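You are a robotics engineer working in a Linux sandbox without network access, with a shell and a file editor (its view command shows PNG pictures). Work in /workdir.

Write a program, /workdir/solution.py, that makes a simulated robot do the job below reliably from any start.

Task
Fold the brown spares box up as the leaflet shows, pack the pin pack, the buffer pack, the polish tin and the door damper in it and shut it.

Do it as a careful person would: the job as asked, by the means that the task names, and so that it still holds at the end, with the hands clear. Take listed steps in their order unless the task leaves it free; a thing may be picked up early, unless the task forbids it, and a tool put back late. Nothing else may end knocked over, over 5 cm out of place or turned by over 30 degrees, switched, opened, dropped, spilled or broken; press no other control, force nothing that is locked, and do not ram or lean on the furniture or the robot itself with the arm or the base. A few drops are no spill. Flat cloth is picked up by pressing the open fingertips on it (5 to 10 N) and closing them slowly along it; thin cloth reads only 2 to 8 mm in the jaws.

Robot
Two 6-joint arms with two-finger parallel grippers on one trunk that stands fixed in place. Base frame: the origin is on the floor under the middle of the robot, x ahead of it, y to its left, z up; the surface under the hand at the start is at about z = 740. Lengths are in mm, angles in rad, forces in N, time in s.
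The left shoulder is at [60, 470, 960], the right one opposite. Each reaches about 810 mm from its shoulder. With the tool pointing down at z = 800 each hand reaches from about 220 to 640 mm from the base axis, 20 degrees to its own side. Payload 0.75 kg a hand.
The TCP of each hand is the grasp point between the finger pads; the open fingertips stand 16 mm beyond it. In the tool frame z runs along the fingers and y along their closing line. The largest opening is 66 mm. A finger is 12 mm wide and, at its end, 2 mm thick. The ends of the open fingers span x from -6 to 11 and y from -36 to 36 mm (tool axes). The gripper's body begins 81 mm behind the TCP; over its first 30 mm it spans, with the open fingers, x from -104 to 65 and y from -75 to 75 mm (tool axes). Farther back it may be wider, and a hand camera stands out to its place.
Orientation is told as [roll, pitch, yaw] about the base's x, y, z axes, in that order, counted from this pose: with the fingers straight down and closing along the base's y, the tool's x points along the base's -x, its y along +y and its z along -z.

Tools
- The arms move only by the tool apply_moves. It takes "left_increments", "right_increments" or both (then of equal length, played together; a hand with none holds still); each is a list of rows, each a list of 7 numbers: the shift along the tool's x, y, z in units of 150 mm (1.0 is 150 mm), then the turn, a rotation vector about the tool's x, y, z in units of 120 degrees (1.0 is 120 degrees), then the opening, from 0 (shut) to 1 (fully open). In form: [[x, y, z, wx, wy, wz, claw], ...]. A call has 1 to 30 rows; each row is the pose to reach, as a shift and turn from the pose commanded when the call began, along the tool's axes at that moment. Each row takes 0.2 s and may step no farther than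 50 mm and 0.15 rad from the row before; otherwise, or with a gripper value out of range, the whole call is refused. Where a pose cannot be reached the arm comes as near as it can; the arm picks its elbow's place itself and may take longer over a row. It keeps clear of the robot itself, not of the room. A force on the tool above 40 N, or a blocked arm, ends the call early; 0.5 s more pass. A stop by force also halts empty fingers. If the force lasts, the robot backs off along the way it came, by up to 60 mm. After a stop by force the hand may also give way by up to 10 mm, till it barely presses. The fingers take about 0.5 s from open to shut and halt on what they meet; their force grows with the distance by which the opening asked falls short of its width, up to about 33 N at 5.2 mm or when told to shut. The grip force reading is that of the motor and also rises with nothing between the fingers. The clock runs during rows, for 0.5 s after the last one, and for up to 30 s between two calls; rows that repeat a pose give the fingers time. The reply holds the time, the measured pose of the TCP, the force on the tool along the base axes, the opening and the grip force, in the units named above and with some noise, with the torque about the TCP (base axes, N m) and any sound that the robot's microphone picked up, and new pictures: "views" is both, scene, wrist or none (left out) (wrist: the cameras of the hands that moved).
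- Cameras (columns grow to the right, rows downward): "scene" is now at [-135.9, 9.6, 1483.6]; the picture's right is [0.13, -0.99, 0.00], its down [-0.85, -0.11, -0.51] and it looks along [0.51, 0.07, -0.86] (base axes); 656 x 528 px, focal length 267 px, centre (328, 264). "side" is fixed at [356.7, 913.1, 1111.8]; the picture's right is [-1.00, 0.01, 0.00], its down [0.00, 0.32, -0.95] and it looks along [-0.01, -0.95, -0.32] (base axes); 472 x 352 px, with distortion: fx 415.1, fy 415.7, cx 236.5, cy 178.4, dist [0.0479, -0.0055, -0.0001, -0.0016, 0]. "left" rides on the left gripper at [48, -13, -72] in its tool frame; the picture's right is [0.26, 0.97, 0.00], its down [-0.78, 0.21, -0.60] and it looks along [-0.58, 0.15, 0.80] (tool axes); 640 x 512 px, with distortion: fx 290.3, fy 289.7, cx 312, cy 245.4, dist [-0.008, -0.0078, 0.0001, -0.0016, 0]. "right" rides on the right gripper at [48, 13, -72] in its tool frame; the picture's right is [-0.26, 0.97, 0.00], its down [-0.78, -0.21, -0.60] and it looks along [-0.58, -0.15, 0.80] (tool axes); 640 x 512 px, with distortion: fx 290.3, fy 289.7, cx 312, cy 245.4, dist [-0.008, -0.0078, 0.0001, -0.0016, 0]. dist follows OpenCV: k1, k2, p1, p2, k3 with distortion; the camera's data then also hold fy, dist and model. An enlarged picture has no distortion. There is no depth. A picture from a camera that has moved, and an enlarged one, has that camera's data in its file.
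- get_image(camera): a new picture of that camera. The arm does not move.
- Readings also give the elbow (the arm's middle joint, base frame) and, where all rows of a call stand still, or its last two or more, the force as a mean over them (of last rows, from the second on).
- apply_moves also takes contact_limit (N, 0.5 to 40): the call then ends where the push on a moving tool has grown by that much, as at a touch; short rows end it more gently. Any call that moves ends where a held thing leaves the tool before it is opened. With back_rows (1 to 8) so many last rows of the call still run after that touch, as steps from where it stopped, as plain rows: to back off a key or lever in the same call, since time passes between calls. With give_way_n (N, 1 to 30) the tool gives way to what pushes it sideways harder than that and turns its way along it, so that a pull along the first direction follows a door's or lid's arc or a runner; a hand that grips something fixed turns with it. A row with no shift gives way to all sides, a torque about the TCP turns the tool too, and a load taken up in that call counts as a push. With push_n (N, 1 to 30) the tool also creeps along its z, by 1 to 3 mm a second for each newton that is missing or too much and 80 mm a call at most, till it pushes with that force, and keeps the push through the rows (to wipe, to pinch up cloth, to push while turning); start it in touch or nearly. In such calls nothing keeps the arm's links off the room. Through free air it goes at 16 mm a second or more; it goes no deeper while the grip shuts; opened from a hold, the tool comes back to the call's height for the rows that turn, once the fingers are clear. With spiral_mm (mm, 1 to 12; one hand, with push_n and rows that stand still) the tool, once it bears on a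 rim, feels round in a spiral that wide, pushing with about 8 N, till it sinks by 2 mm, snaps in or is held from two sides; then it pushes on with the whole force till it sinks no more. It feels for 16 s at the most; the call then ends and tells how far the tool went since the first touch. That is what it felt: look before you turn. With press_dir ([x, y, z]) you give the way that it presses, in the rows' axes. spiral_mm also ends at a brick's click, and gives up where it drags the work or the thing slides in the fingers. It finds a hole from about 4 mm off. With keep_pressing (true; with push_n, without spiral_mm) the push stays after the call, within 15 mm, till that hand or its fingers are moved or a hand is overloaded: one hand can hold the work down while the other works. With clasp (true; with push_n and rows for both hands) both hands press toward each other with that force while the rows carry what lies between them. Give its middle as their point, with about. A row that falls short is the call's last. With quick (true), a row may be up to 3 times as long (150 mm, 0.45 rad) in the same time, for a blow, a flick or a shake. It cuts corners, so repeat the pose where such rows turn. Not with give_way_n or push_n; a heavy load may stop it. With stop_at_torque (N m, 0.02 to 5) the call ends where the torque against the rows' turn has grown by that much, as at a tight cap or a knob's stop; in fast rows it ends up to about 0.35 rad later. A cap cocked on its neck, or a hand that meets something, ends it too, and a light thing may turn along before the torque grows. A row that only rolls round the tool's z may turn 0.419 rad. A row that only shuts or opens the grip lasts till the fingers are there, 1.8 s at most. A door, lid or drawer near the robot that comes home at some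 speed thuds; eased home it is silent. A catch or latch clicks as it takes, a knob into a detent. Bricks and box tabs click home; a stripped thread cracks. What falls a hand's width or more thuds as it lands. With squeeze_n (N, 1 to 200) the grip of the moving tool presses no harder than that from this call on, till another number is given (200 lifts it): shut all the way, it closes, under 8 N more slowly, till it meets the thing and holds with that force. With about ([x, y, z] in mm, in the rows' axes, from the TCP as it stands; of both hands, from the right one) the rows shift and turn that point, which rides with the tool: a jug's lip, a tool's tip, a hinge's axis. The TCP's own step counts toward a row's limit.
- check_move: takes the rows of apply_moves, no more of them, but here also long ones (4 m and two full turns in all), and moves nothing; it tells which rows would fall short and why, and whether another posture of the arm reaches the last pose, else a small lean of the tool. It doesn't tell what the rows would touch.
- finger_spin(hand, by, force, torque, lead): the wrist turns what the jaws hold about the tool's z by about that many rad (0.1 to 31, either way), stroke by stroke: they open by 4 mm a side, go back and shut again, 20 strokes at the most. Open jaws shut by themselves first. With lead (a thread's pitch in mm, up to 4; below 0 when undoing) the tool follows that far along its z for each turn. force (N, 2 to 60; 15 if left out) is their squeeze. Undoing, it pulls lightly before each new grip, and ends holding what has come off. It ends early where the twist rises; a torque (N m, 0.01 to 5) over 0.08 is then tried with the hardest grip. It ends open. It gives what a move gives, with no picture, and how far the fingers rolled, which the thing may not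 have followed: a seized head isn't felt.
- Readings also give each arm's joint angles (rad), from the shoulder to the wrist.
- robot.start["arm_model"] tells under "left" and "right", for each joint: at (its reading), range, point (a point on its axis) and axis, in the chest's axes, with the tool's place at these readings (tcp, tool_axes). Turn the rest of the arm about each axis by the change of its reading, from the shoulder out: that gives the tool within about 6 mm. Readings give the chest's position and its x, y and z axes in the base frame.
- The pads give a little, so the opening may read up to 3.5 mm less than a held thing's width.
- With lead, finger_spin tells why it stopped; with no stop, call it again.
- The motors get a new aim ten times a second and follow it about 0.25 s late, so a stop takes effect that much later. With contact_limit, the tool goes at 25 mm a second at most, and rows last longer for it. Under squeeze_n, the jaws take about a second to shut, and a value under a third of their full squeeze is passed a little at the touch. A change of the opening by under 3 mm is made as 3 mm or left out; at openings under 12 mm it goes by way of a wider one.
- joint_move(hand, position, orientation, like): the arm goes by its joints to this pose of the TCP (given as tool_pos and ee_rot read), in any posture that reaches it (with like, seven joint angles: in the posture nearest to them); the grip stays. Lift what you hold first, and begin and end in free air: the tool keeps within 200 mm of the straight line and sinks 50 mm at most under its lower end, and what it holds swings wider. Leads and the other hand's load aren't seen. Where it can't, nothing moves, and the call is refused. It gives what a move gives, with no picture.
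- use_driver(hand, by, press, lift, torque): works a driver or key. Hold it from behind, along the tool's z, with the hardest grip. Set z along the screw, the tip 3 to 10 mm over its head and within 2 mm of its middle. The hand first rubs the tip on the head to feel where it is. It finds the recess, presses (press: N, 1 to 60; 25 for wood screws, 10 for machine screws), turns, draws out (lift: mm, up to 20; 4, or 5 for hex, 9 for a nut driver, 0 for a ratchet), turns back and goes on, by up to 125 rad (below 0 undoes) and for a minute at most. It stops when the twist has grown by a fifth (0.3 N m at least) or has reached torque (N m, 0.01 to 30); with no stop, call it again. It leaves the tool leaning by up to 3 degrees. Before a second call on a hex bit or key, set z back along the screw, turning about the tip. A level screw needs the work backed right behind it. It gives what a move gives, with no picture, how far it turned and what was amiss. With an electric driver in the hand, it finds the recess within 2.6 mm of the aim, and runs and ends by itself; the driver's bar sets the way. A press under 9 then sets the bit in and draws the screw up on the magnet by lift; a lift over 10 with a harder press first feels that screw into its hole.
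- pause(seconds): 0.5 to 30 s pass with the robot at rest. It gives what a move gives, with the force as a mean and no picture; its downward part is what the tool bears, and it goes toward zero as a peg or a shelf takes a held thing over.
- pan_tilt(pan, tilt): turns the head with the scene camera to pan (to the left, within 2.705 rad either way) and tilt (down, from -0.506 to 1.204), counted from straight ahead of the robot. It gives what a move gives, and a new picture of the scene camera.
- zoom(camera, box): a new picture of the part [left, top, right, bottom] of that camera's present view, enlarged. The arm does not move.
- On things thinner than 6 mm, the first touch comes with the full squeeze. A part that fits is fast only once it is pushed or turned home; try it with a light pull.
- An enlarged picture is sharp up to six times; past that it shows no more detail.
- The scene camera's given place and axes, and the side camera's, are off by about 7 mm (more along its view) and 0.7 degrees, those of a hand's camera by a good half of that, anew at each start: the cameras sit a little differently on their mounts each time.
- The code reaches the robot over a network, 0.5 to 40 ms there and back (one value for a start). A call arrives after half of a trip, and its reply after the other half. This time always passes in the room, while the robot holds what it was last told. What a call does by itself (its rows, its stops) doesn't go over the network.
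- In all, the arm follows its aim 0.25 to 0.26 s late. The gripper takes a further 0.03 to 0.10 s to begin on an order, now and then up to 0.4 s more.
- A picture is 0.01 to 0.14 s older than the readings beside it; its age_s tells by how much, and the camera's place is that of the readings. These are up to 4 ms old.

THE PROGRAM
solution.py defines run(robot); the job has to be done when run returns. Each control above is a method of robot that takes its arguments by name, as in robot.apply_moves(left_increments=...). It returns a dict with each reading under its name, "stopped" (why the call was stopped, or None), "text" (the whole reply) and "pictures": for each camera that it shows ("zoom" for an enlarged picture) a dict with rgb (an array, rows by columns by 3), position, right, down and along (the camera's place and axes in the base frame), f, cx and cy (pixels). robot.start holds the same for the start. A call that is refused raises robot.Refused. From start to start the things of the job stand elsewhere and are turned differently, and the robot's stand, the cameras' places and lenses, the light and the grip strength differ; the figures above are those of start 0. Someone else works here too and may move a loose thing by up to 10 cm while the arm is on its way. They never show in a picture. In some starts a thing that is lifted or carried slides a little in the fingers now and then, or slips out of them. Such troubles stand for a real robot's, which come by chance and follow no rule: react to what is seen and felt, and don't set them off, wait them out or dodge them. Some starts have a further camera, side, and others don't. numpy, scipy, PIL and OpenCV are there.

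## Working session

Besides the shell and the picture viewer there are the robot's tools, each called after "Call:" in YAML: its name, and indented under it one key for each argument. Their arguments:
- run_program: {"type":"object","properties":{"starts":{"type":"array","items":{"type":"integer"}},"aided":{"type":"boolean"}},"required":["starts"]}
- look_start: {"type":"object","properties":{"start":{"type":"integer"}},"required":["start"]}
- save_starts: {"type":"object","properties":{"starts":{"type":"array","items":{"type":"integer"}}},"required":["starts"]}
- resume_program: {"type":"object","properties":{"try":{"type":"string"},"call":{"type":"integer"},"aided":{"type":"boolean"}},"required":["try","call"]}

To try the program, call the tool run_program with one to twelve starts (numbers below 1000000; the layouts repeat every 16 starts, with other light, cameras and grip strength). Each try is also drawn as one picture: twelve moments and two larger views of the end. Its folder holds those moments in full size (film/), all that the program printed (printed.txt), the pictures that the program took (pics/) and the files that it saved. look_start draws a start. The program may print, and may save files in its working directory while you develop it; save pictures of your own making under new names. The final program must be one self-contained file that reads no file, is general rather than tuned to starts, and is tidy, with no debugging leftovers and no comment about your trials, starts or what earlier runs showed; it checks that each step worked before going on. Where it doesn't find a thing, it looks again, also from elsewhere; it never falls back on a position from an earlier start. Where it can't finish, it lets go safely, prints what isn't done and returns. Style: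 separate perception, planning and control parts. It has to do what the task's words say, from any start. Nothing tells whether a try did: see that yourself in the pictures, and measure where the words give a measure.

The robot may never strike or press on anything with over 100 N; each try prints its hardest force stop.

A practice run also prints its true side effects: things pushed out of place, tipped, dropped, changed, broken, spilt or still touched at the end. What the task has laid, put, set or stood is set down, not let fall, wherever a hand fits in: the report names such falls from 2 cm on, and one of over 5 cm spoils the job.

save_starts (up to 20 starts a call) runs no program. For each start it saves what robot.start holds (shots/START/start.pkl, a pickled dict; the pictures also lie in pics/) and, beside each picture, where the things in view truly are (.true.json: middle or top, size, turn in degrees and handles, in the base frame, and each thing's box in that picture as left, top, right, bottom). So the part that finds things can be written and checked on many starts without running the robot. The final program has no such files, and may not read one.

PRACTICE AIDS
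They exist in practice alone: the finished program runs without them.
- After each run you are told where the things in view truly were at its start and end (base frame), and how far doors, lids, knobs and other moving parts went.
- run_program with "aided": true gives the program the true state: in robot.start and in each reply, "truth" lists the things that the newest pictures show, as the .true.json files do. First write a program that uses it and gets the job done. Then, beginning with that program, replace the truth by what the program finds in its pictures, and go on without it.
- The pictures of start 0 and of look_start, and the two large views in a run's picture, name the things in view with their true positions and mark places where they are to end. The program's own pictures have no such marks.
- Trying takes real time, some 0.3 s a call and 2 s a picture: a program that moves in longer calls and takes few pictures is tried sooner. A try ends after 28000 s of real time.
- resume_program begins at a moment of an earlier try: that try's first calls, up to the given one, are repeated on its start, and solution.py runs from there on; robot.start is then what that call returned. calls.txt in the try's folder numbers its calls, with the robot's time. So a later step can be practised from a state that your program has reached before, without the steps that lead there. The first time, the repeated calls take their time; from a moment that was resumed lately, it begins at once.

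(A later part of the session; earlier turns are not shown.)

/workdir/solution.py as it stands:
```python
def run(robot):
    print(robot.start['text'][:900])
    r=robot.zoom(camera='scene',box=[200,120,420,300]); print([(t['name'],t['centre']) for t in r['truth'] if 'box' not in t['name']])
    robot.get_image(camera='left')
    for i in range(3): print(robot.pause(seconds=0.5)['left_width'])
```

```bash
cd /workdir; cat src/e_job.py
```

```text
# ---------------------------------------------------------------- the job

# The outer finger's way while it drags a panel up by its edge: d and z in panel lengths, and the share of its push.
LIFT = ((1, 0, 1), (0.95, 0.25, 0.9), (0.83, 0.5, 0.8), (0.62, 0.68, 0.6), (0.35, 0.8, 0.45))
# The inner finger's way while it breaks the crease on top of the front wall, and while it rolls the inner wall in:
# d, z, the lean, the opening and the push.
BREAK = ((70, 66, 23, 40, (-2, 2)), (40, 88, 23, 50, (-3, 2)), (2, 98, 23, 60, (-4, 0)), (-16, 95, 23, 60, (-5, -2)),
         (-29, 85, 23, 60, (-4, -4)), (-25, 74, 26, 58, (-2, -7)), (-19, 65, 30, 56, (0, -9)),
         (-7, 59, 33, 54, (2, -11)), (7, 52, 36, 52, (2, -12)))
ROLL = ((-41, 73, 33, 54, (-2, -3)), (-45, 61, 22, 54, (-1, -6)), (-45, 50, 14, 52, (0, -8)),
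        (-41, 38, 9, 48, (2, -8)), (-35, 27, 5, 42, (4, -6)), (-28, 17, 2, 36, (4, -4)), (-24, 6, 0, 32, (4, 0)))
# The lid's angle, and v and z of the finger that keeps the flap in, while the flap passes the front wall.
TUCK = ((66, -63, 86), (70, -63, 77), (74, -63, 69), (78, -65, 62), (81, -69, 60))
FULL_GRIP, LIGHT_GRIP = 200, 10


class Job:
    """The steps of the job, and what is known of the table."""

    def __init__(self, robot):
        self.robot = robot
        self.hands = Hands(robot)
        self.left, self.right = self.hands.both
        self.sight = Sight(self.hands)
        self.box = self.room = None
        self.things = {}

    def steps(self):
        return [("find the blank and the things", self.survey),
                ("fold the sides up", self.fold_sides),
                ("fold the ears in", self.fold_ears),
                ("roll the front wall in", self.fold_front),
                ("fold the back wall up", self.fold_back),
                ("pack the things", self.pack),
                ("fold the flap and the wings in", self.fold_lid),
                ("shut the lid", self.shut)]

    def persist(self, done, action, *changed, tries=3):
        """Repeats an action until a new look shows that it has worked."""
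        reason = "it did not work"
        for _ in range(tries):
            if done():
                return
            try:
                action()
            except Trouble as trouble:
                reason = str(trouble)
            self.withdraw()
            self.box = self.sight.follow(self.box, *changed)
        if not done():
            raise Trouble(reason)

    def angle(self, name):
        return self.box.angles[name]

    # Moving about

    def travel(self, aims):
        floor = headroom(self.box) if self.box else lambda p: 0
        self.hands.move({arm: arm.route(*aim[:3], floor) for arm, aim in aims.items()}, step=45, swing=0.14)

    def withdraw(self):
        """Lets go of the card and takes both hands out of the camera's way."""
        hands = self.hands
        for _ in range(3):
            try:
                hands.relax(*hands.both)
                holding = {arm: [Aim(w=min(OPEN, arm.width + 14))] for arm in hands.both
                           if arm.claw < arm.width - 1.5}
                if holding:
                    hands.move(holding, rest=2)
                hands.rise(*hands.both)
                self.travel({arm: Aim(vec(330, 470 * arm.side, TABLE + 260), DOWN) for arm in hands.both})
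                break
            except Trouble:
                continue
        if hands.adrift:
            hands.resync()

    def press(self, arm, point, R, force):
        """Holds the card down with the shut fingertips."""
        self.travel({arm: Aim(point + Z * 70, R, 0)})
        self.sight.confirm(self.box)
        self.hands.move({arm: [Aim(point + Z * 12)]})
        self.touch_down({arm: point}, force)

    def touch_down(self, points, force):
        self.hands.settle(*points, within=2)
        self.hands.move({arm: [Aim(p), Aim(F=-4 * Z)] for arm, p in points.items()}, step=4, rest=2)
        for arm in points:
            self.hands.bear(arm, force)

    # Looking round

    def survey(self):
        self.withdraw()
        for pan, tilt in ((0, 0.95), (0, 0.95), (0.25, 1.05), (-0.25, 1.05)):
            try:
                return self.take_bearings(pan, tilt)
            except Trouble as trouble:
                reason = str(trouble)
                self.withdraw()
        raise Trouble(reason)

    def take_bearings(self, pan, tilt):
        """Uses the flat blank as a target that ties both arms and all cameras together."""
        sight = self.sight
        sight.turn_head(pan, tilt)
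        before = sight.follow(sight.search(FLAT.placed(400, -60, 180)))
        views = []
        for arm in self.hands.both:
            for p, R in viewpoints(arm, before.at(0, 60)):
                self.travel({arm: Aim(p, R, OPEN)})
                self.hands.move({arm: [Aim()]}, rest=1)
                reply = self.hands.take(self.robot.get_image(camera=arm.name))
                views.append((arm, arm.q, Picture(reply["pictures"][arm.name])))
            self.withdraw()
        sight.confirm(before)
        errors, blank = calibrate(views, before)
        sight.place = camera_place(sight.close_up(before), blank, (25, 16, 10, 6, 4, 3, 3))
        if not sight.place:
            raise Trouble("the head's camera does not make out the blank")
        for arm in self.hands.both:
            arm.errors = errors[arm.name]
            arm.rebase()
        self.box, self.room = blank, Room(sight.table(), blank)
        self.find(KINDS)

    def find(self, wanted=()):
        """Brings the things' places up to date, and searches with the hands for a wanted one that is hidden."""
        seen = find_things(self.sight.table(), self.room)
        if any(name not in seen for name in wanted):
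            seen |= find_things(self.sight.close_up(self.box, ["base"], 70), self.room)
        for arm in self.hands.both:
            if all(name in seen for name in wanted):
                break
            for p, R in lookouts(arm, self.room):
                self.travel({arm: Aim(p, R, OPEN)})
                self.hands.move({arm: [Aim()]}, rest=1)
                seen = find_things(self.sight.from_hand(arm), self.room) | seen
                if all(name in seen for name in wanted):
                    break
            self.withdraw()
        self.things |= seen
        missing = [name for name in wanted if name not in seen]
        if missing:
            raise Trouble(f"the {missing[0]} is not to be seen")

    def others(self, name):
        return [thing for other, thing in self.things.items() if other != name]

    def packed(self, name):
        return self.box.locked and lies_inside(self.box, self.things[name])

    # Moving the box and the things

    def bring(self, station):
        """Clears the way and brings the box to where the hands can do a step."""
        for _ in range(9):
            goal = station_goal(self.box, self.room, STATIONS[station])
            needed = needed_area(self.box, goal or self.box)
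            if not all(map(self.packed, KINDS)):
                self.find()
            in_the_way = [name for name, thing in self.things.items()
                          if not self.packed(name) and (needed & PLAN.cover([thing.footprint()])).any()]
            if not goal and not in_the_way:
                return self.box
            try:
                if in_the_way:
                    self.set_aside(in_the_way[0], needed)
                elif self.box.locked:
                    self.tow(goal)
                else:
                    self.drag(goal)
            except Trouble:
                pass
            self.withdraw()
            self.box = self.sight.follow(self.box)
        raise Trouble("the box could not be brought within reach")

    def drag(self, goal):
        """Slides the blank under the fingertips of both hands."""
        box, force = self.box, 9
        stage, spots = plan_drag(self.hands.both, self.room, box, goal)
        starts = {arm: box.at(*spot, CARD / 2) for arm, (spot, _) in spots.items()}
        self.travel({arm: Aim(starts[arm] + Z * 70, R, 0) for arm, (_, R) in spots.items()})
        self.sight.confirm(box)
        self.hands.move({arm: [Aim(p + Z * 12)] for arm, p in starts.items()})
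        self.touch_down(starts, force)
        count = int(max(norm(stage.at(*spot) - box.at(*spot)) for spot, _ in spots.values()) / 8) + 2
        paths = {}
        for arm, (spot, _) in spots.items():
            way = [between(box, stage, share).at(*spot) - box.at(*spot) for share in np.linspace(0, 1, count)]
            paths[arm] = [Aim(arm.aim.p + shift, F=force * (0.55 * unit(step + 1e-6 * X) - Z))
                          for shift, step in zip(way, np.gradient(way, axis=0))]
        self.hands.move(paths, step=10, rest=2)

    def tow(self, goal):
        """Slides the box by its front wall."""
        hands, arm, box = self.hands, self.left, self.box

        def axes(end, tilt):
            return frame(-Z - end.U * tan(tilt), -end.V)

        tilt = max(least_tilt(arm, [end.at(0, -78.2, z) for z in (32, 90)], lambda tilt: axes(end, tilt))
                   for end in (box, goal))
        self.travel({arm: Aim(box.at(0, -78.2, 90), axes(box, tilt), 30)})
        self.sight.confirm(box)
        hands.settle(arm, within=2)
        hands.move({arm: [Aim(box.at(0, -78.2, 34))]})
        hands.settle(arm, within=2)
        hands.move({arm: [Aim(w=0)]}, rest=3, squeeze_n=FULL_GRIP)
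        if not 4 < arm.width < 14:
            raise Trouble("the fingers missed the front wall")
        hands.move({arm: [Aim(goal.at(0, -78.2, 34), axes(goal, tilt))]}, step=14)
        hands.settle(arm, within=2)

    def set_aside(self, name, needed):
        thing, others = self.things[name], self.others(name)
        for arm in self.hands.both:
            plan = plan_carry(arm, self.room, thing, others,
                              list(places_aside(arm, self.room, thing, others, needed)), 60)
            if plan:
                return self.carry(arm, name, *plan, height=42)
        raise Trouble(f"the {name} is out of reach")

    def carry(self, arm, name, take, lay, place, height):
        """Takes a thing, carries it with the fingertips at that height and sets it down."""
        hands, thing = self.hands, self.things[name]
        opening = min(OPEN, thing.kind.width + 24)
        self.travel({arm: Aim(arm.within_reach(thing.p + Z * 80, take), take, opening)})
        hands.move({arm: [Aim()]}, rest=1)
        seen = (find_things(self.sight.from_hand(arm), self.room).get(name)
                or find_things(self.sight.zoom([thing.p]), self.room).get(name))
        twist = 0 if not seen or thing.round else wrap(2 * (seen.yaw - thing.yaw)) / 2
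        if not seen or norm(seen.p - thing.p) > 12 or abs(twist) > 12:
            self.withdraw()
            self.find([name])
            raise Trouble(f"the {name} has moved")
        take = turn(Z, twist) @ take
        point = grip_point(seen) + Z * max(0, abs(take[2, 1]) * opening / 2 - 4)
        hands.move({arm: [Aim(point + Z * 25, take)]})
        hands.settle(arm, within=1.5)
        hands.move({arm: [Aim(point)]}, step=10)
        hands.settle(arm, within=1.5)
        hands.move({arm: [Aim(w=0)]}, rest=7, squeeze_n=LIGHT_GRIP)
        if abs(arm.width - thing.kind.width) > 9:
            raise Trouble(f"the fingers missed the {name}")
        goal = grip_point(place) + Z * (point - grip_point(seen))[2]
        over_box = headroom(self.box) if height > 60 else lambda p: 0
        try:
            hands.move({arm: [Aim(arm.within_reach(vec(*point[:2], TABLE + height), take))]}, step=15)
            hands.move({arm: arm.route(vec(*goal[:2], TABLE + height), lay,
                                       floor=lambda p: max(over_box(p), TABLE + height))}, step=40, swing=0.14)
            hands.move({arm: [Aim(goal + Z * 8)]}, step=12)
            hands.settle(arm, within=1.5)
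            hands.move({arm: [Aim(goal - Z * 1.5)]}, step=4, rest=1)
        except Trouble:
            self.set_down(arm)
            raise
        hands.move({arm: [Aim(w=min(OPEN, arm.width + 10))]}, rest=3)
        self.things[name] = place
        hands.rise(arm, height=TABLE + 85)

    def set_down(self, arm):
        """Lowers what is still held onto whatever is beneath."""
        if arm.width > 10:
            self.hands.move({arm: [Aim(vec(*arm.aim.p[:2], TABLE + 7))]}, step=8, contact_limit=12)

    # Folding

    def lean_on(self, holder, push):
        """The holding hand's push, with a level part that takes up that of the other hand."""
        return [Aim(F=Z * holder.aim.F[2] + push)]

    def catch_edge(self, arm, holder, cut, length, lean, push):
        """Sets the outer finger on the table and presses it against a panel's edge; tells where it finds them."""
        hands = self.hands
        hands.settle(arm)
        hands.move({arm: [cut.aim(length + 5, -1.5, lean), Aim(F=-3 * Z)]}, step=4, rest=2)
        hands.bear(arm, 5, tries=2)
        z = cut.outer_finger(arm)[1]
        hands.move({arm: [cut.aim(length, z, lean, push=(0, -5)), cut.aim(length, z, lean, push=(-push, -4))],
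                    holder: self.lean_on(holder, cut.n * push * 0.6)}, step=3, rest=2)
        return vec(cut.outer_finger(arm)[0] - length, z)

    def ease_off(self, arm, holder):
        self.hands.move({arm: [Aim(F=ZERO)], holder: self.lean_on(holder, ZERO)})
        arm.rebase()

    def raise_panel(self, arm, holder, cut, angle, length, lean, pushes):
        """Drags a panel up by its edge; a flat one is first bent a little, so that the finger gets under it."""
        hands = self.hands
        self.travel({arm: cut.aim(length + 5, 110, lean)})
        if angle > 16:
            hands.move({arm: [cut.aim(*(polar(length, angle) + (8, -14)), lean)]})
            hands.settle(arm, within=2)
            hands.move({arm: [cut.aim(*(polar(length, a) - (3, 14)), lean, push=(-4, 1))
                              for a in np.linspace(angle, max(angle, 70), 5)]}, step=4)
            return
        hands.move({arm: [cut.aim(length + 5, 12, lean)]})
        found = self.catch_edge(arm, holder, cut, length, lean, pushes[0])
        hands.move({arm: [cut.aim(*(found + polar(length, a)), lean, push=(-pushes[0], up))
                          for a, up in ((0, 1), (8, 2), (16, 1), (24, 0), (31, -1))]}, step=3)
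        self.ease_off(arm, holder)
        hands.move({arm: [Aim(arm.aim.p + Z * 8), cut.aim(length + 9, length * 0.65, lean),
                          cut.aim(length + 5, 12, lean)]}, step=10)
        found = self.catch_edge(arm, holder, cut, length, lean, pushes[1])
        hands.move({arm: [cut.aim(*(found + vec(d, z) * length), lean, push=(-pushes[1] * share, 0))
                          for d, z, share in LIFT]}, step=3 + length / 80)

    def crease(self, name, cut, length, top, seconds, leans=(6, 6)):
        """Folds a panel past upright with the right hand, so that it stays about upright when it springs back."""
< truncated lines 316-345 >
...), SIGN[side]
        point = box.at(-38 * s, -18, CARD / 2)
        toward = -Y if side == "near" else level(point - self.left.shoulder)
        self.press(self.left, point, stance(self.left, [point, point + Z * 70], toward, 25), 18)
        self.crease(side + " side", Section(box.at(96.5 * s, 0), box.U * s, X), 51, 140, 6)

    def fold_ears(self):
        for side, (end, least) in product(("near", "far"), (("back", 72), ("front", 58))):
            name = f"{side} {end} ear"
            self.persist(lambda: self.angle(name) > least, lambda: self.fold_ear(side, end), {name: 125})

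    def ear_aims(self, arm, side):
        """Aims at this hand's end of a side wall: d of the inner finger from the wall, e along the wall."""
        box = self.box
        corner = box.at(96.5 * SIGN[side], -78.2 * arm.side)
        inward, along = -box.U * SIGN[side], box.V * arm.side

        def axes(tilt):
            return frame(along * tan(tilt) - Z, -inward * np.sign(inward @ X) * arm.side)

        tilt = least_tilt(arm, [corner + inward * 15 + along * e + Z * z for e, z in ((40, 30), (30, 100))], axes, 22)
        return tilt, lambda d, e, w, z=30: Aim(corner + inward * (d - w / 2) + along * e + Z * z, axes(tilt), w)

    def fold_ear(self, side, end):
        """One hand grips the side wall; the other sweeps the ear round and pinches it towards the wall."""
        hands = self.hands
        self.bring(side + " ears")
        arm, holder = hands.both if end == "front" else hands.both[::-1]
        (_, at), (tilt, grip) = self.ear_aims(arm, side), self.ear_aims(holder, side)
        e = 22 + 24 * tan(tilt + 20) if end == "front" else 30
        self.travel({arm: at(-20, -34, 4, 100), holder: grip(17, e, 44, 100)})
        self.sight.confirm(self.box)
        hands.move({holder: [grip(17, e, 44, 27)]})
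        hands.settle(holder)
        hands.move({holder: [grip(0, e, 0, 27)]}, rest=3, squeeze_n=FULL_GRIP)
        if holder.width < 0.8:
            raise Trouble("the fingers missed the side wall")
        hands.move({arm: [at(-20, -34, 4)]})
        hands.settle(arm, within=2)
        hands.move({arm: [at(10, -36, 30), at(27, -22, 50), at(33, 0, 54), at(31, 28, 44)]}, step=6)
        d = (26 if end == "front" else 18) - 6 * (self.angle(f"{side} {end} ear") > 35)
        hands.move({arm: [at(d + 3, 30, d + 6), at(d, 30, d + 2)]}, step=3, rest=3)
        hands.wait(4)
        hands.move({arm: [at(28, 28, 36), at(30, 27, 42, 100)]}, step=10)
        hands.move({holder: [grip(12, e, 24, 27), grip(12, e - 6, 24, 100)]})

    def fold_front(self):
        self.persist(lambda: self.box.locked, self.roll_front_wall,
                     {"front wall": 95, "wall top": 100}, {"wall top": 100, "inner wall": 100})

    def roll_front_wall(self):
        box, holder = self.bring("walls"), self.right
        point, clicks = box.at(0, 52, CARD / 2), self.hands.clicks
        self.press(holder, point, stance(holder, [point], -box.V, 42), 18)
        self.raise_front_wall(Section(box.at(0, -81.5), -box.V, Y))
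        self.box = self.sight.confirm(box.folded({"front wall": 35, "wall top": 12}), ["front wall"], 25)
        cut = Section(self.box.at(0, -81.5), -self.box.V, Y)
        try:
            self.crease_wall_top(cut)
            self.roll_inner_wall(cut)
        finally:
            self.hands.move({self.left: [Aim(w=OPEN, F=ZERO)]}, rest=2)
        self.hands.rise(self.left)
        self.seat_tabs(clicks)

    def raise_front_wall(self, cut):
        hands, arm, holder = self.hands, self.left, self.right
        self.raise_panel(arm, holder, cut, self.angle("front wall"), 107, 12, (14, 10))
        hands.move({arm: [cut.aim(11, 91, 12, push=(-4, 0))]}, step=5)
        hands.move({arm: [cut.aim(100, 85, 12)], holder: self.lean_on(holder, ZERO)})
        hands.move({arm: [cut.aim(100, 125, 12), *(cut.aim(100, z, 23, 30, finger=-1) for z in (125, 60))]})

    def crease_wall_top(self, cut):
        """Creases the top while the wall leans back, where the ears do not prop the inner wall, and sets it upright."""
        hands, arm = self.hands, self.left
        hands.move({arm: [cut.aim(*aim, finger=-1) for aim in BREAK[:3]]}, step=6)
        hands.move({arm: [cut.aim(*aim, finger=-1) for aim in BREAK[3:]]}, step=4)
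        hands.wait(5)
        hands.move({arm: [cut.aim(7, 70, 45, 50, (0, -2), -1)]}, step=4, rest=1)
        for angle, push in ((54, (0, 0)), (64, (-2, 1)), (74, (-3, 1)), (85, (-4, 0))):
            hands.move({arm: [cut.aim(*polar(43, angle) + 1, 45, 46, push)]}, step=4)

    def roll_inner_wall(self, cut):
        """Rolls the inner wall over the ears and pinches it to the front wall."""
        hands, arm = self.hands, self.left
        for aim in ROLL:
            hands.move({arm: [cut.aim(*aim, finger=-1)]}, step=4, rest=1)
            if norm(arm.force) > 32:
                raise Trouble("the inner wall sticks")
        hands.settle(arm)
        for squeeze, pull in ((15, 0), (22, 0), (FULL_GRIP, 0), (FULL_GRIP, 8), (FULL_GRIP, 14)):
            hands.move({arm: [cut.aim(-4, 6, 0, 0, (pull, 0))]}, rest=6, squeeze_n=squeeze)
            if arm.width < 11:
                hands.move({arm: [cut.aim(-3, 5, 0, 0, (0, -8))]}, rest=8, squeeze_n=8)
                return
        raise Trouble("the inner wall does not close")

    def seat_tabs(self, clicks):
        """Presses on the front wall until its tabs click into their slots."""
        hands, arm, box = self.hands, self.left, self.box
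        point = box.at(0, -77, 54)
        self.travel({arm: Aim(point + Z * 45, stance(arm, [point, point + Z * 45], box.V, 5), 0)})
        hands.move({arm: [Aim(point + Z * 10)]})
        self.touch_down({arm: point}, 16)
        if hands.clicks == clicks:
            hands.bear(arm, 24)
        if hands.clicks > clicks:
            self.box = box.folded(LOCKED)

    def fold_back(self):
        self.persist(lambda: self.angle("back wall") > 14, self.raise_back_wall, {"back wall": 90, "lid": 60})

    def raise_back_wall(self):
        hands, arm, holder, length = self.hands, self.right, self.left, 246.4
        box = self.bring("walls")
        point = box.at(30, -5, CARD / 2)
        self.press(holder, point, stance(holder, [point, point + Z * 70], box.V, 20, cross(box.V, Z)), 20)
        cut = Section(box.at(-30, 81.6), box.V, Y)
        self.travel({arm: cut.aim(length + 5, 110, 12)})
        hands.move({arm: [cut.aim(length + 5, 12, 12)]})
        found = self.catch_edge(arm, holder, cut, length, 12, 13) + (51, 0)
        hands.move({arm: [cut.aim(*(found + polar(length - 51, a)), 12, push=polar(2, a + 90) - polar(13, a))
                          for a in (0, 5, 10, 16, 22, 27, 31)]}, step=6)
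        self.ease_off(arm, holder)
        hands.move({arm: [cut.aim(length + 15, 90, 12), cut.aim(length + 15, 8, 40)]})
        self.swing_up(cut, length, 198, 103, rest=2)

    def swing_up(self, cut, length, radius, top, rest):
        """Gets the outer finger under the lid's raised edge, swings the lid up and lets it back."""
        hands, arm = self.hands, self.right
        hands.settle(arm, within=2)
        hands.move({arm: [cut.aim(length - 10, 4, 40),
                          *(cut.aim(*(polar(length, a) - polar(length - radius + more, 47)), 40)
                            for a, more in ((11, 7), (20, 5), (33, 3), (47, 0)))]}, step=10)
        hands.move({arm: [cut.aim(*polar(radius, a), lean) for a, lean in ((58, 35), (70, 30), (85, 22), (top, 21))]},
                   step=12, rest=rest)
        hands.move({arm: [cut.aim(*polar(radius + more, a), lean) for more, a, lean in
                          ((13, 80, 22), (11, 65, 30), (8, 50, 35), (18, 38, 40), (290 - radius, 35, 40))]})

    # Packing

    def pack(self):
        self.find(KINDS)
        reason = "it did not work"
        for _ in range(4 * len(KINDS)):
            waiting = [name for name in KINDS if not self.packed(name)]
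            if not waiting:
                return
            try:
                self.pack_one(min(waiting, key=self.left_takes))
            except Trouble as trouble:
                reason = str(trouble)
            self.withdraw()
            self.box = self.sight.follow(self.box)
            self.find(KINDS)
        raise Trouble(reason)

    def left_takes(self, name):
        thing = self.things[name]
        return thing.p[1] > -20 or next(grasps(self.right, self.room, thing, []), None) is None

    def pack_one(self, name):
        arm = self.left if self.left_takes(name) else self.right
        box = self.bring(arm.name + " packs")
        thing, others = self.things[name], self.others(name)
        plan = plan_carry(arm, self.room, thing, others, places_inside(box, thing, others), 24 if arm.side > 0 else 48)
        if plan:
            self.carry(arm, name, *plan, height=82)
        else:
            self.set_aside(name, needed_area(box, box))

    # The lid

    def fold_lid(self):
        lying = {"back wall": 60, "lid": 40}
        self.persist(lambda: self.angle("flap") > 38, self.fold_flap, lying, {"flap": 120})
        for side in ("far", "near"):
            name = side + " wing"
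            self.persist(lambda: self.angle(name) > 86, lambda: self.fold_wing(side), lying, {name: 135})

    def hold_lid(self, u, v, toward, least):
        """Presses the lid flat on the table with the left hand."""
        box, arm = self.box, self.left
        point, start = box.at(u, v, CARD / 2), box.on("lid", u, v, 25)
        toward = level(point - arm.shoulder) if toward is None else toward
        R = stance(arm, [point, start + Z * 30], toward, least, toward)
        self.travel({arm: Aim(vec(*start[:2], max(start[2] + 20, TABLE + 110)), R, 0)})
        self.sight.confirm(box)
        self.hands.move({arm: [Aim(start)]})
        self.hands.settle(arm, within=2)
        way = [box.folded({name: self.angle(name) * share for name in ("back wall", "lid")}).on("lid", u, v)
               for share in (1, 0.8, 0.6, 0.4, 0.2)]
        self.hands.move({arm: [*(Aim(p) for p in way if p[2] > point[2] + 9), Aim(point + Z * 9)]}, step=8)
        self.touch_down({arm: point}, 18)
        self.box = box.folded({"back wall": 0, "lid": 0})

    def fold_flap(self):
        """The flap is creased less than the rest: its spring against the front wall keeps the lid shut."""
        box = self.bring("flap")
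        self.hold_lid(45, 200, None, 27)
        self.crease("flap", Section(box.at(-45, 285.4), box.V, Y), 42.6, 102, 0, leans=(8, 20))

    def fold_wing(self, side):
        box, s = self.bring(side + " wing"), SIGN[side]
        self.hold_lid(-42 * s, 202, *((-Y, 32) if side == "near" else (None, 27)))
        self.crease(side + " wing", Section(box.at(92.3 * s, 225), box.U * s, X), 42.7, 157, 6)

    def is_shut(self):
        return self.angle("back wall") > 82 and self.angle("back wall") + self.angle("lid") > 175

    def shut(self):
        self.persist(self.is_shut, self.shut_lid, {"back wall": 92, "lid": 100}, {"flap": 100})

    def shut_lid(self):
        box, holder = self.bring("lid"), self.left
        self.press(holder, box.at(0, -79, 54), stance(holder, [box.at(0, -79, 54)], box.V, 35, -box.V), 15)
        cut = Section(box.at(0, 81.6, CARD / 2), box.V, Y)
        if self.angle("back wall") + self.angle("lid") < 30:
            self.raise_lid(cut)
        self.close_lid(cut)
        self.box = box.folded({"back wall": 89, "lid": 92, "flap": 86, "near back ear": 90, "far back ear": 90})

    def raise_lid(self, cut):
        """Lifts the lid a little by its flap, so that a finger gets under it, and swings it up."""
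        hands, arm, length = self.hands, self.right, 203.8
        self.travel({arm: cut.aim(length + 30, 110, 15, 50, finger=0)})
        hands.move({arm: [cut.aim(length + 7, 30, 15, 50, finger=0)]})
        hands.settle(arm, within=2)
        hands.move({arm: [Aim(w=0)]}, rest=4, squeeze_n=FULL_GRIP)
        if arm.width < 0.8:
            raise Trouble("the fingers missed the flap")
        hands.move({arm: [cut.aim(length - 1, 56, 6, 0), cut.aim(length - 13, 86, -3, 0)]}, step=8)
        hands.move({arm: [Aim(w=50)]}, rest=2)
        hands.move({arm: [cut.aim(length - 13, 130, 5, finger=0), cut.aim(length + 35, 90, 25),
                          cut.aim(length + 30, 8, 40)]})
        self.swing_up(cut, length, 158, 102, rest=8)

    def close_lid(self, cut):
        """The right hand spans the lid's hinge and bends the lid down, while the left one tucks the flap in."""
        hands, box, arm, helper = self.hands, self.box, self.right, self.left

        def on_lid(back, lid, along, off, w=0):
            return cut.aim(*(polar(51, back) + polar(along, back + lid) + polar(off, back + lid - 90)), 45, w, finger=-1)

        def astride(lid, push):
            return cut.aim(1.4, 41, 99 - lid, push=push)

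        def on_flap(flap):
            return Aim(box.folded({"back wall": 90, "lid": 60, "flap": flap}).on("flap", 0, 318.4, -3.3))

        self.travel({arm: on_lid(20, 0, 190, 3.5)})
        hands.move({arm: [on_lid(30, 5, 130, 15)]})
        hands.move({arm: [on_lid(back, 10, along, 3.5) for back, along in ((45, 110), (70, 75), (90, 66))]}, step=10)
        hands.move({arm: [on_lid(90, 25, 64, 3, OPEN), on_lid(90, 45, 61, 2, OPEN), astride(55, (-2, -2))]}, step=6)
        hands.relax(helper)
        hands.move({helper: [Aim(box.at(0, -110, 70)), Aim(box.at(0, -110, 115))]}, step=12)
        hands.move({arm: [astride(60, (-3, -3))]}, step=6)
        hands.settle(helper)
        hands.move({helper: [on_flap(flap) for flap in (45, 65, 85)]}, step=5)
        hands.move({helper: [on_flap(103)._replace(F=box.V * 3)], arm: [astride(60, (-7, -3))]}, step=5, rest=1)
        for lid, v, z in TUCK:
            hands.move({arm: [astride(lid, (-7, -3))], helper: [Aim(box.at(0, v, z))]}, step=4)
        hands.move({helper: [Aim(box.at(0, -95, 68), F=ZERO)], arm: [astride(83, (-3, -5))]}, step=8)
        hands.move({helper: [Aim(box.at(0, -95, 100)), Aim(box.at(0, -55, 95))], arm: [astride(88, (-3, -6))]}, step=8)
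        hands.move({helper: [Aim(box.at(0, -55, 62))], arm: [astride(91, (-3, -3))]}, step=6)
        self.touch_down({helper: box.at(0, -55, 54)}, 10)
        hands.wait(8)
        hands.relax(arm)
        hands.move({arm: [cut.aim(10, 50, 8), cut.aim(10, 80, 8)]}, step=6)
        hands.relax(helper)
        hands.move({helper: [Aim(helper.aim.p + Z * 25)]}, step=4)
        hands.wait(5)


def run(robot):
    job = Job(robot)
    steps = job.steps()
    for number, (_, step) in enumerate(steps):
        try:
            step()
        except (Trouble, robot.Refused) as trouble:
            print(f"Stopped: {trouble}. Not done: {', '.join(name for name, _ in steps[number:])}.")
            try:
                job.withdraw()
            except (Trouble, robot.Refused):
                print("The hands could not be taken clear.")
            return
    print("The box is folded, packed and shut.")
```

```bash
cd /workdir; sed -n 312,352p src/e_job.py; cat dev/build.sh; cat dev/tail.py; cat dev/sub.py; cat dev/one.sh
```

```text
                          for d, z, share in LIFT]}, step=3 + length / 80)

    def crease(self, name, cut, length, top, seconds, leans=(6, 6)):
        """Folds a panel past upright with the right hand, so that it stays about upright when it springs back."""
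        hands, arm, holder = self.hands, self.right, self.left
        radius, force = length - 8, 7.8

        def arc(angle, w, push=0.0):
            return cut.aim(*polar(radius, angle), np.interp(angle, (80, 125), leans), w, polar(push, angle + 90))

        cut.slanted(arm, length - 25, leans[0])
        self.raise_panel(arm, holder, cut, self.angle(name), length, leans[0], (16, 16))
        hands.move({arm: [arc(90, OPEN, force), arc(min(top, 112), 50, force)],
                    holder: self.lean_on(holder, cut.n * force * 0.6)}, step=5)
        last = 0
        for _ in range(8):
            now = np.degrees(np.arctan2(*cut.outer_finger(arm)[::-1])) % 360 + 1
            if now > top - 3 or norm(arm.force) > 27:
                break
            force, last = min(force + 4 * (now < last + 8), 22), now
            hands.move({arm: [arc(min(top, now + 17), 32, force)],
                        holder: self.lean_on(holder, cut.n * min(12, 0.7 * polar(force, now)[1]))}, step=5, rest=2)
        if seconds:
            hands.wait(seconds)
        hands.move({arm: [arc(angle, 32) for angle in (150, 125, 100, 80, 60) if angle < top],
                    holder: self.lean_on(holder, ZERO)}, step=6)
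        hands.rise(arm)

    def fold_sides(self):
        for side in ("far", "near"):
            self.persist(lambda: self.angle(side + " side") > 64, lambda: self.fold_side(side), {side + " side": 120})

    def fold_side(self, side):
        box, s = self.bring(side + " side"), SIGN[side]
        point = box.at(-38 * s, -18, CARD / 2)
        toward = -Y if side == "near" else level(point - self.left.shoulder)
        self.press(self.left, point, stance(self.left, [point, point + Z * 70], toward, 25), 18)
        self.crease(side + " side", Section(box.at(96.5 * s, 0), box.U * s, X), 51, 140, 6)

    def fold_ears(self):
        for side, (end, least) in product(("near", "far"), (("back", 72), ("front", 58))):
#!/bin/bash
# build.sh final | build.sh LAST [trace function names] [trace panel names,comma separated]
cd /workdir; cat src/[a-e]_*.py > solution.py
if [ "$1" != final ]; then cat dev/tail.py >> solution.py; echo "LAST=${1:-7}; TRACE='$2'.split(); TRACE_PANELS=[n for n in '$3'.split(',') if n]" >> solution.py; fi
python3 -c "import ast;ast.parse(open('solution.py').read())" && wc -l solution.py


# ================= debug tail
import os, pickle, sys, time as _time, traceback
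np.set_printoptions(precision=1, suppress=True, linewidth=200)
class Spy:
    def __init__(s, robot):
        s._r = robot; s.n = 0; s.start = robot.start; s.Refused = robot.Refused; s.truth = {}; s.fresh = {}; s.last = robot.start; s.note(robot.start)
    def note(s, r):
        if r.get('truth') and r.get('pictures'):
            s.fresh = {t['name'].replace('brown spares box ', '').replace('right', 'near').replace('left', 'far').replace('lid wing', 'wing').replace('lid flap', 'flap'): t for t in r['truth']}
            s.truth.update(s.fresh)
    def __getattr__(s, k):
        f = getattr(s._r, k)
        def call(**a):
            r = f(**a); s.n += 1; s.last = r; s.note(r)
            for line in r['text'].splitlines():
                if any(w in line for w in ('heard', 'short by', 'stopped')): print('   #%d' % s.n, line[:170])
            return r
        return call
SHORT = {n: ''.join(w[0] for w in n.split()) if ' ' in n else n[:2] for n in PANELS}
SHORT.update({'near wing': 'nwg', 'far wing': 'fwg', 'front wall': 'FW', 'back wall': 'BW', 'wall top': 'top', 'inner wall': 'IW'})
def _state(spy, box):
    t = spy.truth.get('brown spares box'); out = '(%d,%d,%.0f)' % (*box.p[:2], box.yaw % 360)
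    if t: out += ' err(%d,%d,%.0f%s)' % (*(box.p[:2] - t['centre'][:2]), wrap(box.yaw - t['yaw']), ' TILT%d' % t['tilt'] if t['tilt'] > 1 else '')
    for n, a in box.angles.items():
        g = spy.fresh.get(n, {}).get('now')
        if 'tab' not in n and (abs(a) > 4 or abs(g or 0) > 4) and not (n in LOCKED and a == LOCKED[n] and abs(a - (g or a)) < 8):
            out += ' %s %.0f' % (SHORT[n], a) + ('' if g is None or abs(g - a) < 2.5 else '/%.0f' % g)
    return out
def _wrap(cls, name, after=None, before=None):
    f = getattr(cls, name)
    def g(self, *a, **k):
        if before: before(self, *a, **k)
        try: r = f(self, *a, **k)
        except Trouble as e:
            if not getattr(e, 'told', 0):
                e.told = 1; fr = [x for x in traceback.extract_tb(e.__traceback__) if x.name not in ('g', 'play', 'move')]
                print('   #%d TROUBLE' % SPY.n, str(e)[:110], '@', ' '.join('%s:%d' % (x.name, x.lineno) for x in fr))
            raise
        if after: after(self, r, *a, **k)
        return r
    setattr(cls, name, g)
def _follow(self, r, box, *changed):
    if changed: print('   #%d see' % SPY.n, _state(SPY, r))
    if self.place: pickle.dump((SPY.last['pictures']['zoom'], self.place, (box.p, box.R, box.angles), changed, SPY.fresh), open('follow%04d.pkl' % SPY.n, 'wb'))
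_wrap(Sight, 'follow', _follow)
STATE = '/workdir/state'
def _key(r): return '%s_%.1f' % (os.getcwd().split('start')[-1], r['time'])
def _nearest(r):
    s = os.getcwd().split('start')[-1] + '_'
    return min((f for f in os.listdir(STATE) if f.startswith(s)), key=lambda f: abs(float(f[len(s):-4]) - r['time']))
def _save(job, step):
    os.makedirs(STATE, exist_ok=True)
    pickle.dump(dict(n=SPY.n, step=step, arms=[(a.errors, a.sent, a.claw, tuple(a.aim)) for a in job.hands.both], clicks=job.hands.clicks, over={k: (v if k != 'rgb' else np.zeros(v.shape, np.uint8)[..., :1]) for k, v in job.sight.overview.__dict__.items()}, place=job.sight.place,
        box=(job.box.p, job.box.R, job.box.angles), room=job.room.__dict__, things={n: (t.p, t.yaw) for n, t in job.things.items()}, locked=job.box.locked), open(f'{STATE}/{_key(SPY.last)}.pkl', 'wb'))
def _load(job):
    d = pickle.load(open(f'{STATE}/{_nearest(SPY.start)}', 'rb')); SPY.n = d['n']
    for a, (e, s, c, aim) in zip(job.hands.both, d['arms']): a.errors, a.sent, a.claw, a.aim = e, s, c, Aim(*aim)
    job.hands.clicks = d['clicks']; job.hands.adrift = False; job.sight.overview = Picture.__new__(Picture); job.sight.overview.__dict__ = d['over']; job.sight.place = d['place']
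    job.box = Box(*d['box']); job.room = Room.__new__(Room); job.room.__dict__ = d['room']; job.things = {n: Thing(KINDS[n], *t) for n, t in d['things'].items()}
    if d['locked']: job.box = job.box.folded(LOCKED)
    return d['step']
def _trace(names):
    f = Hands.move
    def g(self, paths, *a, **k):
        f(self, paths, *a, **k); fr = sys._getframe(1)
        if fr.f_code.co_name in names and JOB.box:
            JOB.sight.zoom([JOB.box.at(u, v, 30) for u in (-150, 150) for v in (-150, 250)]); t = SPY.truth['brown spares box']
            print('      #%d %s:%d' % (SPY.n, fr.f_code.co_name[:9], fr.f_lineno), *['%s %.0f' % (SHORT[n], SPY.fresh[n]['now']) for n in TRACE_PANELS if n in SPY.fresh], '|', *['%s(%d %d %d) F(%d %d %d) w%.0f' % (a.name[0], *JOB.box.local(a.pose()[0]), *(JOB.box.R.T @ a.force), a.width) for a in paths], '|', *np.int32(t['centre'][:2]), int(t['yaw']))
    Hands.move = g
for _n in ('take_bearings', 'fold_side', 'fold_ear', 'roll_front_wall', 'raise_back_wall', 'pack_one', 'fold_flap', 'fold_wing', 'shut_lid', 'drag', 'tow', 'set_aside', 'withdraw'):
    _wrap(Job, _n)
_wrap(Job, 'drag', before=lambda s, g: print('   #%d drag (%d,%d,%.0f)->(%d,%d)' % (SPY.n, *s.box.p[:2], s.box.yaw % 360, *g.p[:2])))
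_wrap(Job, 'tow', before=lambda s, g: print('   #%d tow (%d,%d,%.0f)->(%d,%d)' % (SPY.n, *s.box.p[:2], s.box.yaw % 360, *g.p[:2])))
_wrap(Job, 'carry', before=lambda s, arm, name, take, lay, place, height: print('   #%d carry %s %s (%d,%d)->(%d,%d) tilt %.0f roll %.0f' % (SPY.n, arm.name[0], name, *s.things[name].p[:2], *place.p[:2], np.degrees(np.arccos(-take[2, 2])), np.degrees(np.arcsin(take[2, 1])))))
def _mark(job, *a):
    if job.box is not None and MARKS: job.hands.wait(0.5); _save(job, STEP); print('   mark', SPY.n, *a)
for _n in ('fold_side', 'fold_ear', 'fold_flap', 'fold_wing', 'shut_lid', 'roll_front_wall'):
    _wrap(Job, _n, before=_mark)
MARKS = True
def run(robot):
    global SPY, JOB, STEP
    SPY = Spy(robot); JOB = job = Job(SPY); first = _load(job) if robot.start['time'] > 0 else 0
    if TRACE: _trace(TRACE)
    for k, (name, step) in list(enumerate(job.steps()))[first:LAST + 1]:
        if k and 'left_joint angles' in SPY.last: _save(job, k)
        STEP = k; print('STEP', k, name, 'call', SPY.n, 't %.0f' % SPY.last['time'])
        try: step()
        except (Trouble, robot.Refused) as e:
            print('FAILED', k, e); job.withdraw(); break
        if k == 0: print('   edge', job.room.edge, 'depth', [int(job.room.depth(y)) for y in (150, 0, -150, -300)], _state(SPY, job.box))
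        job.hands.wait(0.5)
    else:
        if LAST < 7: _save(job, LAST + 1)
        print('END call', SPY.n, 't %.0f' % SPY.last['time'])
import glob
def sub(a,b):
    hits=[f for f in sorted(glob.glob('/workdir/src/*.py')) if a in open(f).read()]
    assert len(hits)==1,(hits,a); s=open(hits[0]).read(); assert s.count(a)==1,('multi',a); open(hits[0],'w').write(s.replace(a,b))
def subf(name,new,indent=''):
    """replace a whole def"""
    import re
    for f in sorted(glob.glob('/workdir/src/*.py')):
        s=open(f).read(); m=re.search(r'^%sdef %s\(.*?(?=\n\n+%s\S|\n\n\n\S|\Z)'%(indent,name,indent),s,re.S|re.M)
        if m: open(f,'w').write(s[:m.start()]+new.strip('\n')+s[m.end():]+('\n' if m.end()==len(s) else '')); return
    assert 0,name
#!/bin/bash
# like build.sh, but no retries
/workdir/dev/build.sh "$@"; sed -i 's/changed, tries=[0-9])/changed, tries=1)/' /workdir/solution.py
```

```bash
cd /workdir; cat dev/dry.py; cat dev/ld.py; ls; ls dev; nproc
```

```text
"""Kinematic dry run of the whole job on the 16 layouts, without the simulator."""
import sys,pickle,json,glob,time
src=''.join(open(f).read() for f in sorted(glob.glob('/workdir/src/[a-e]_*.py'))); exec(compile(src,'solution.py','exec'))
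import traceback
class Rb:
    Refused=KeyError
def layout(s):
    T={}
    for f in glob.glob(f'/workdir/shots/{s}/pics/*.true.json'):
        d=json.load(open(f)); d=d if isinstance(d,list) else d.get('things',d)
        for t in d: T[t['name']]=t
    return T
def room_of(s):
    import os
    f=f'/workdir/runs/045_start{s}/'
    if os.path.exists(f):
        d=pickle.load(open(f+'data.pkl','rb')); l,r,place,p,yaw=pickle.load(open(f+'cal.pkl','rb')); return Room(Picture(d['table'],place),FLAT.placed(*p[:2],yaw))
    r=room_of(3); r.standing[:]=False; r.to_standing[:]=999; return r
from scipy.optimize import nnls
def hull(a,q,w):
    p,R=a.chain.pose(q); pts=np.vstack([HAND,[(0,w/2+2,0),(0,-w/2-2,0),(30,30,-216),(30,-30,-216),(-30,30,-216),(-30,-30,-216)]]); return p+pts@R.T
def apart(A,B):
    c=A.mean(0); A=A-c; B=B-c; M=np.zeros((5,len(A)+len(B))); M[:3]=np.vstack([A,-B]).T; M[3,:len(A)]=1e4; M[4,len(A):]=1e4
    return nnls(M,np.array([0,0,0,1e4,1e4]),maxiter=2000)[1]
NEG=float(__import__('os').environ.get('NEG',0)); CL=float(__import__('os').environ.get('CL',25))
def dry(s):
    near={}
    rb=Rb(); rb.start=pickle.load(open(f'/workdir/shots/{s}/start.pkl','rb')); job=Job(rb); T=layout(s); b=T['brown spares box']; H=job.hands; log=[]; calls=[0]
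    job.box=FLAT.placed(*b['centre'][:2],b['yaw']); job.room=room_of(s); job.things={n:Thing(KINDS[n],vec(*T[n]['centre'][:2],TABLE),T[n]['yaw']) for n in KINDS}
    def play(scripts,rest=0,**o):
        calls[0]+=1; fr=sys._getframe(2); fr=fr.f_back if fr.f_code.co_name in('travel','rise') else fr; at='%s:%d'%(fr.f_code.co_name,fr.f_lineno)
        for i in range(max(map(len,scripts.values()))):
            qs=[(a,*(scripts[a][min(i,len(scripts[a])-1)] if a in scripts else (a.sent,a.claw))) for a in H.both]
            if fr.f_code.co_name=='crease' and scripts.get(H.right): qs[1]=(H.right,qs[1][1]+H.right.strain(qs[1][1],H.right.aim.F*(1.8 if fr.f_locals['length']>50 else .6)),qs[1][2])
            if abs(qs[0][0].chain.pose(qs[0][1])[0][1]-qs[1][0].chain.pose(qs[1][1])[0][1])<330:
                f2=fr
                while f2 and not f2.f_code.co_name.startswith(('fold_','roll_f','raise_b','shut_l','drag','withd')): f2=f2.f_back
                k=(f2.f_code.co_name.split('_')[-1]+f2.f_locals.get('side','')+f2.f_locals.get('end','')) if f2 else at; near[k]=min(near.get(k,(999,)),(apart(hull(*qs[0]),hull(*qs[1])),at))
        for a,rows in scripts.items():
            for q,w in rows:
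                p,R=a.chain.pose(q); hl=p+HAND@R.T
                if (q<a.chain.limits[0]+.03).any() or (q>a.chain.limits[1]-.03).any(): log.append('LIMIT %s %s j%s'%(a.name[0],at,[(int(j),int(np.sign(q[j]))) for j in np.flatnonzero((q<a.chain.limits[0]+.03)|(q>a.chain.limits[1]-.03))]))
                if ((hl[:,0]<170)&(hl[:,2]<835)).any(): log.append('PLATE %s %s'%(a.name[0],at))
                if job.room.to_standing[PLAN.index(hl-np.outer(hl[:,2]-TABLE,X/4))][hl[:,2]<1000].min(initial=9)<1: log.append('LEAFLET %s %s'%(a.name[0],at))
            a.sent,a.claw=rows[-1]; a.q=a.joints(a.aim.p,a.aim.R,a.sent); a.width=a.claw if a.claw else held[0]; a.force=-a.aim.F
    held=[5]
    H.play=play; H.settle=lambda *a,**k:0; H.wait=lambda s:0; H.resync=lambda:0
    def bear(arm,force,tries=0): arm.aim=arm.aim._replace(F=-force*Z); H.clicks+=1
    H.bear=bear
    job.sight.confirm=lambda b,*a:b; job.find=lambda wanted=():0; job.sight.from_hand=lambda a:0
    globals()['find_things']=lambda p,r:job.things
    def follow(box,*groups):
        changed={k:v for g in groups for k,v in g.items()}
        if changed.get('back wall')==92: return box
        for n in changed or ():
            if n in ('back wall','lid') and len(changed)>2: continue
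            if not job.box.locked or n not in LOCKED: box=box.folded({n:{'flap':55,'back wall':max(30,box.angles['back wall']),'lid':max(12,box.angles['lid'])}.get(n,100 if 'wing' in n else 84)})
        if NEG and 'side' in ''.join(changed): box=box.folded({n:-NEG for n in carried_by(list(changed)[0])[1:]})
        return box
    job.sight.follow=follow
    def spy(name,after):
        f=getattr(job,name)
        def g(*a,**k):
            if name=='carry': held[0]=job.things[a[1]].kind.width; src=job.things[a[1]].p
            try: f(*a,**k)
            except Trouble as e: log.append('TROUBLE %s %s'%(e,[x.name+str(x.lineno) for x in traceback.extract_tb(e.__traceback__)][1:4])); raise
            finally: held[0]=5
            after(*a,**k)
        setattr(job,name,g)
    def dragged(goal):
        st,sp=plan_drag(H.both,job.room,job.box,goal); job.box=st; log.append('drag%d(%d,%d)'%(len(sp),*st.p[:2]))
    def towed(goal):
        old=job.box; job.things={n:t._replace(p=goal.at(*old.local(t.p))) if job.packed(n) else t for n,t in job.things.items()}; job.box=goal; log.append('tow(%d,%d)'%tuple(goal.p[:2]))
    spy('drag',dragged); spy('tow',towed)
    spy('carry',lambda arm,n,take,lay,place,height: log.append('%s:%s%s t%.0f r%.0f'%(arm.name[0],n[:3],'(%d,%d)'%tuple(place.p[:2]) if height<60 else '',np.degrees(np.arccos(-take[2,2])),abs(np.degrees(np.arcsin(take[2,1]))))))
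    for n in ('fold_side','fold_ear','roll_front_wall','raise_back_wall','fold_flap','fold_wing','shut_lid','set_aside'): spy(n,lambda *a:0)
    job.withdraw()
    try:
        for name,step in job.steps()[1:]: step()
    except Trouble as e: log.append('FAILED '+name+str(e))
    print(s,calls,'; '.join(l for l in dict.fromkeys(log) if '-q' not in sys.argv or l[0].isupper()),'|',*['%s=%d@%s'%(k,*v) for k,v in near.items() if v[0]<CL],flush=True)
for s in [int(a) for a in sys.argv[1:] if a.isdigit()]: dry(s)
import glob,pickle,sys
src=''.join(open(f).read() for f in sorted(glob.glob('/workdir/src/[a-e]_*.py'))); exec(compile(src,'solution.py','exec'))
np.set_printoptions(precision=1,suppress=True,linewidth=200)
dev
pics
runs
shots
solution.py
src
start0
state
__pycache__
aid.py
an1.py
an2.py
an3.py
an4.py
an5.py
an6.py
an7.py
build.sh
core.py
ctl.py
dry.py
fake.py
kin.py
ld.py
lib.py
model.py
mont.py
one.sh
ops.py
p.sh
rect.py
rect2.py
sub.py
tail.py
tf.py
2
```

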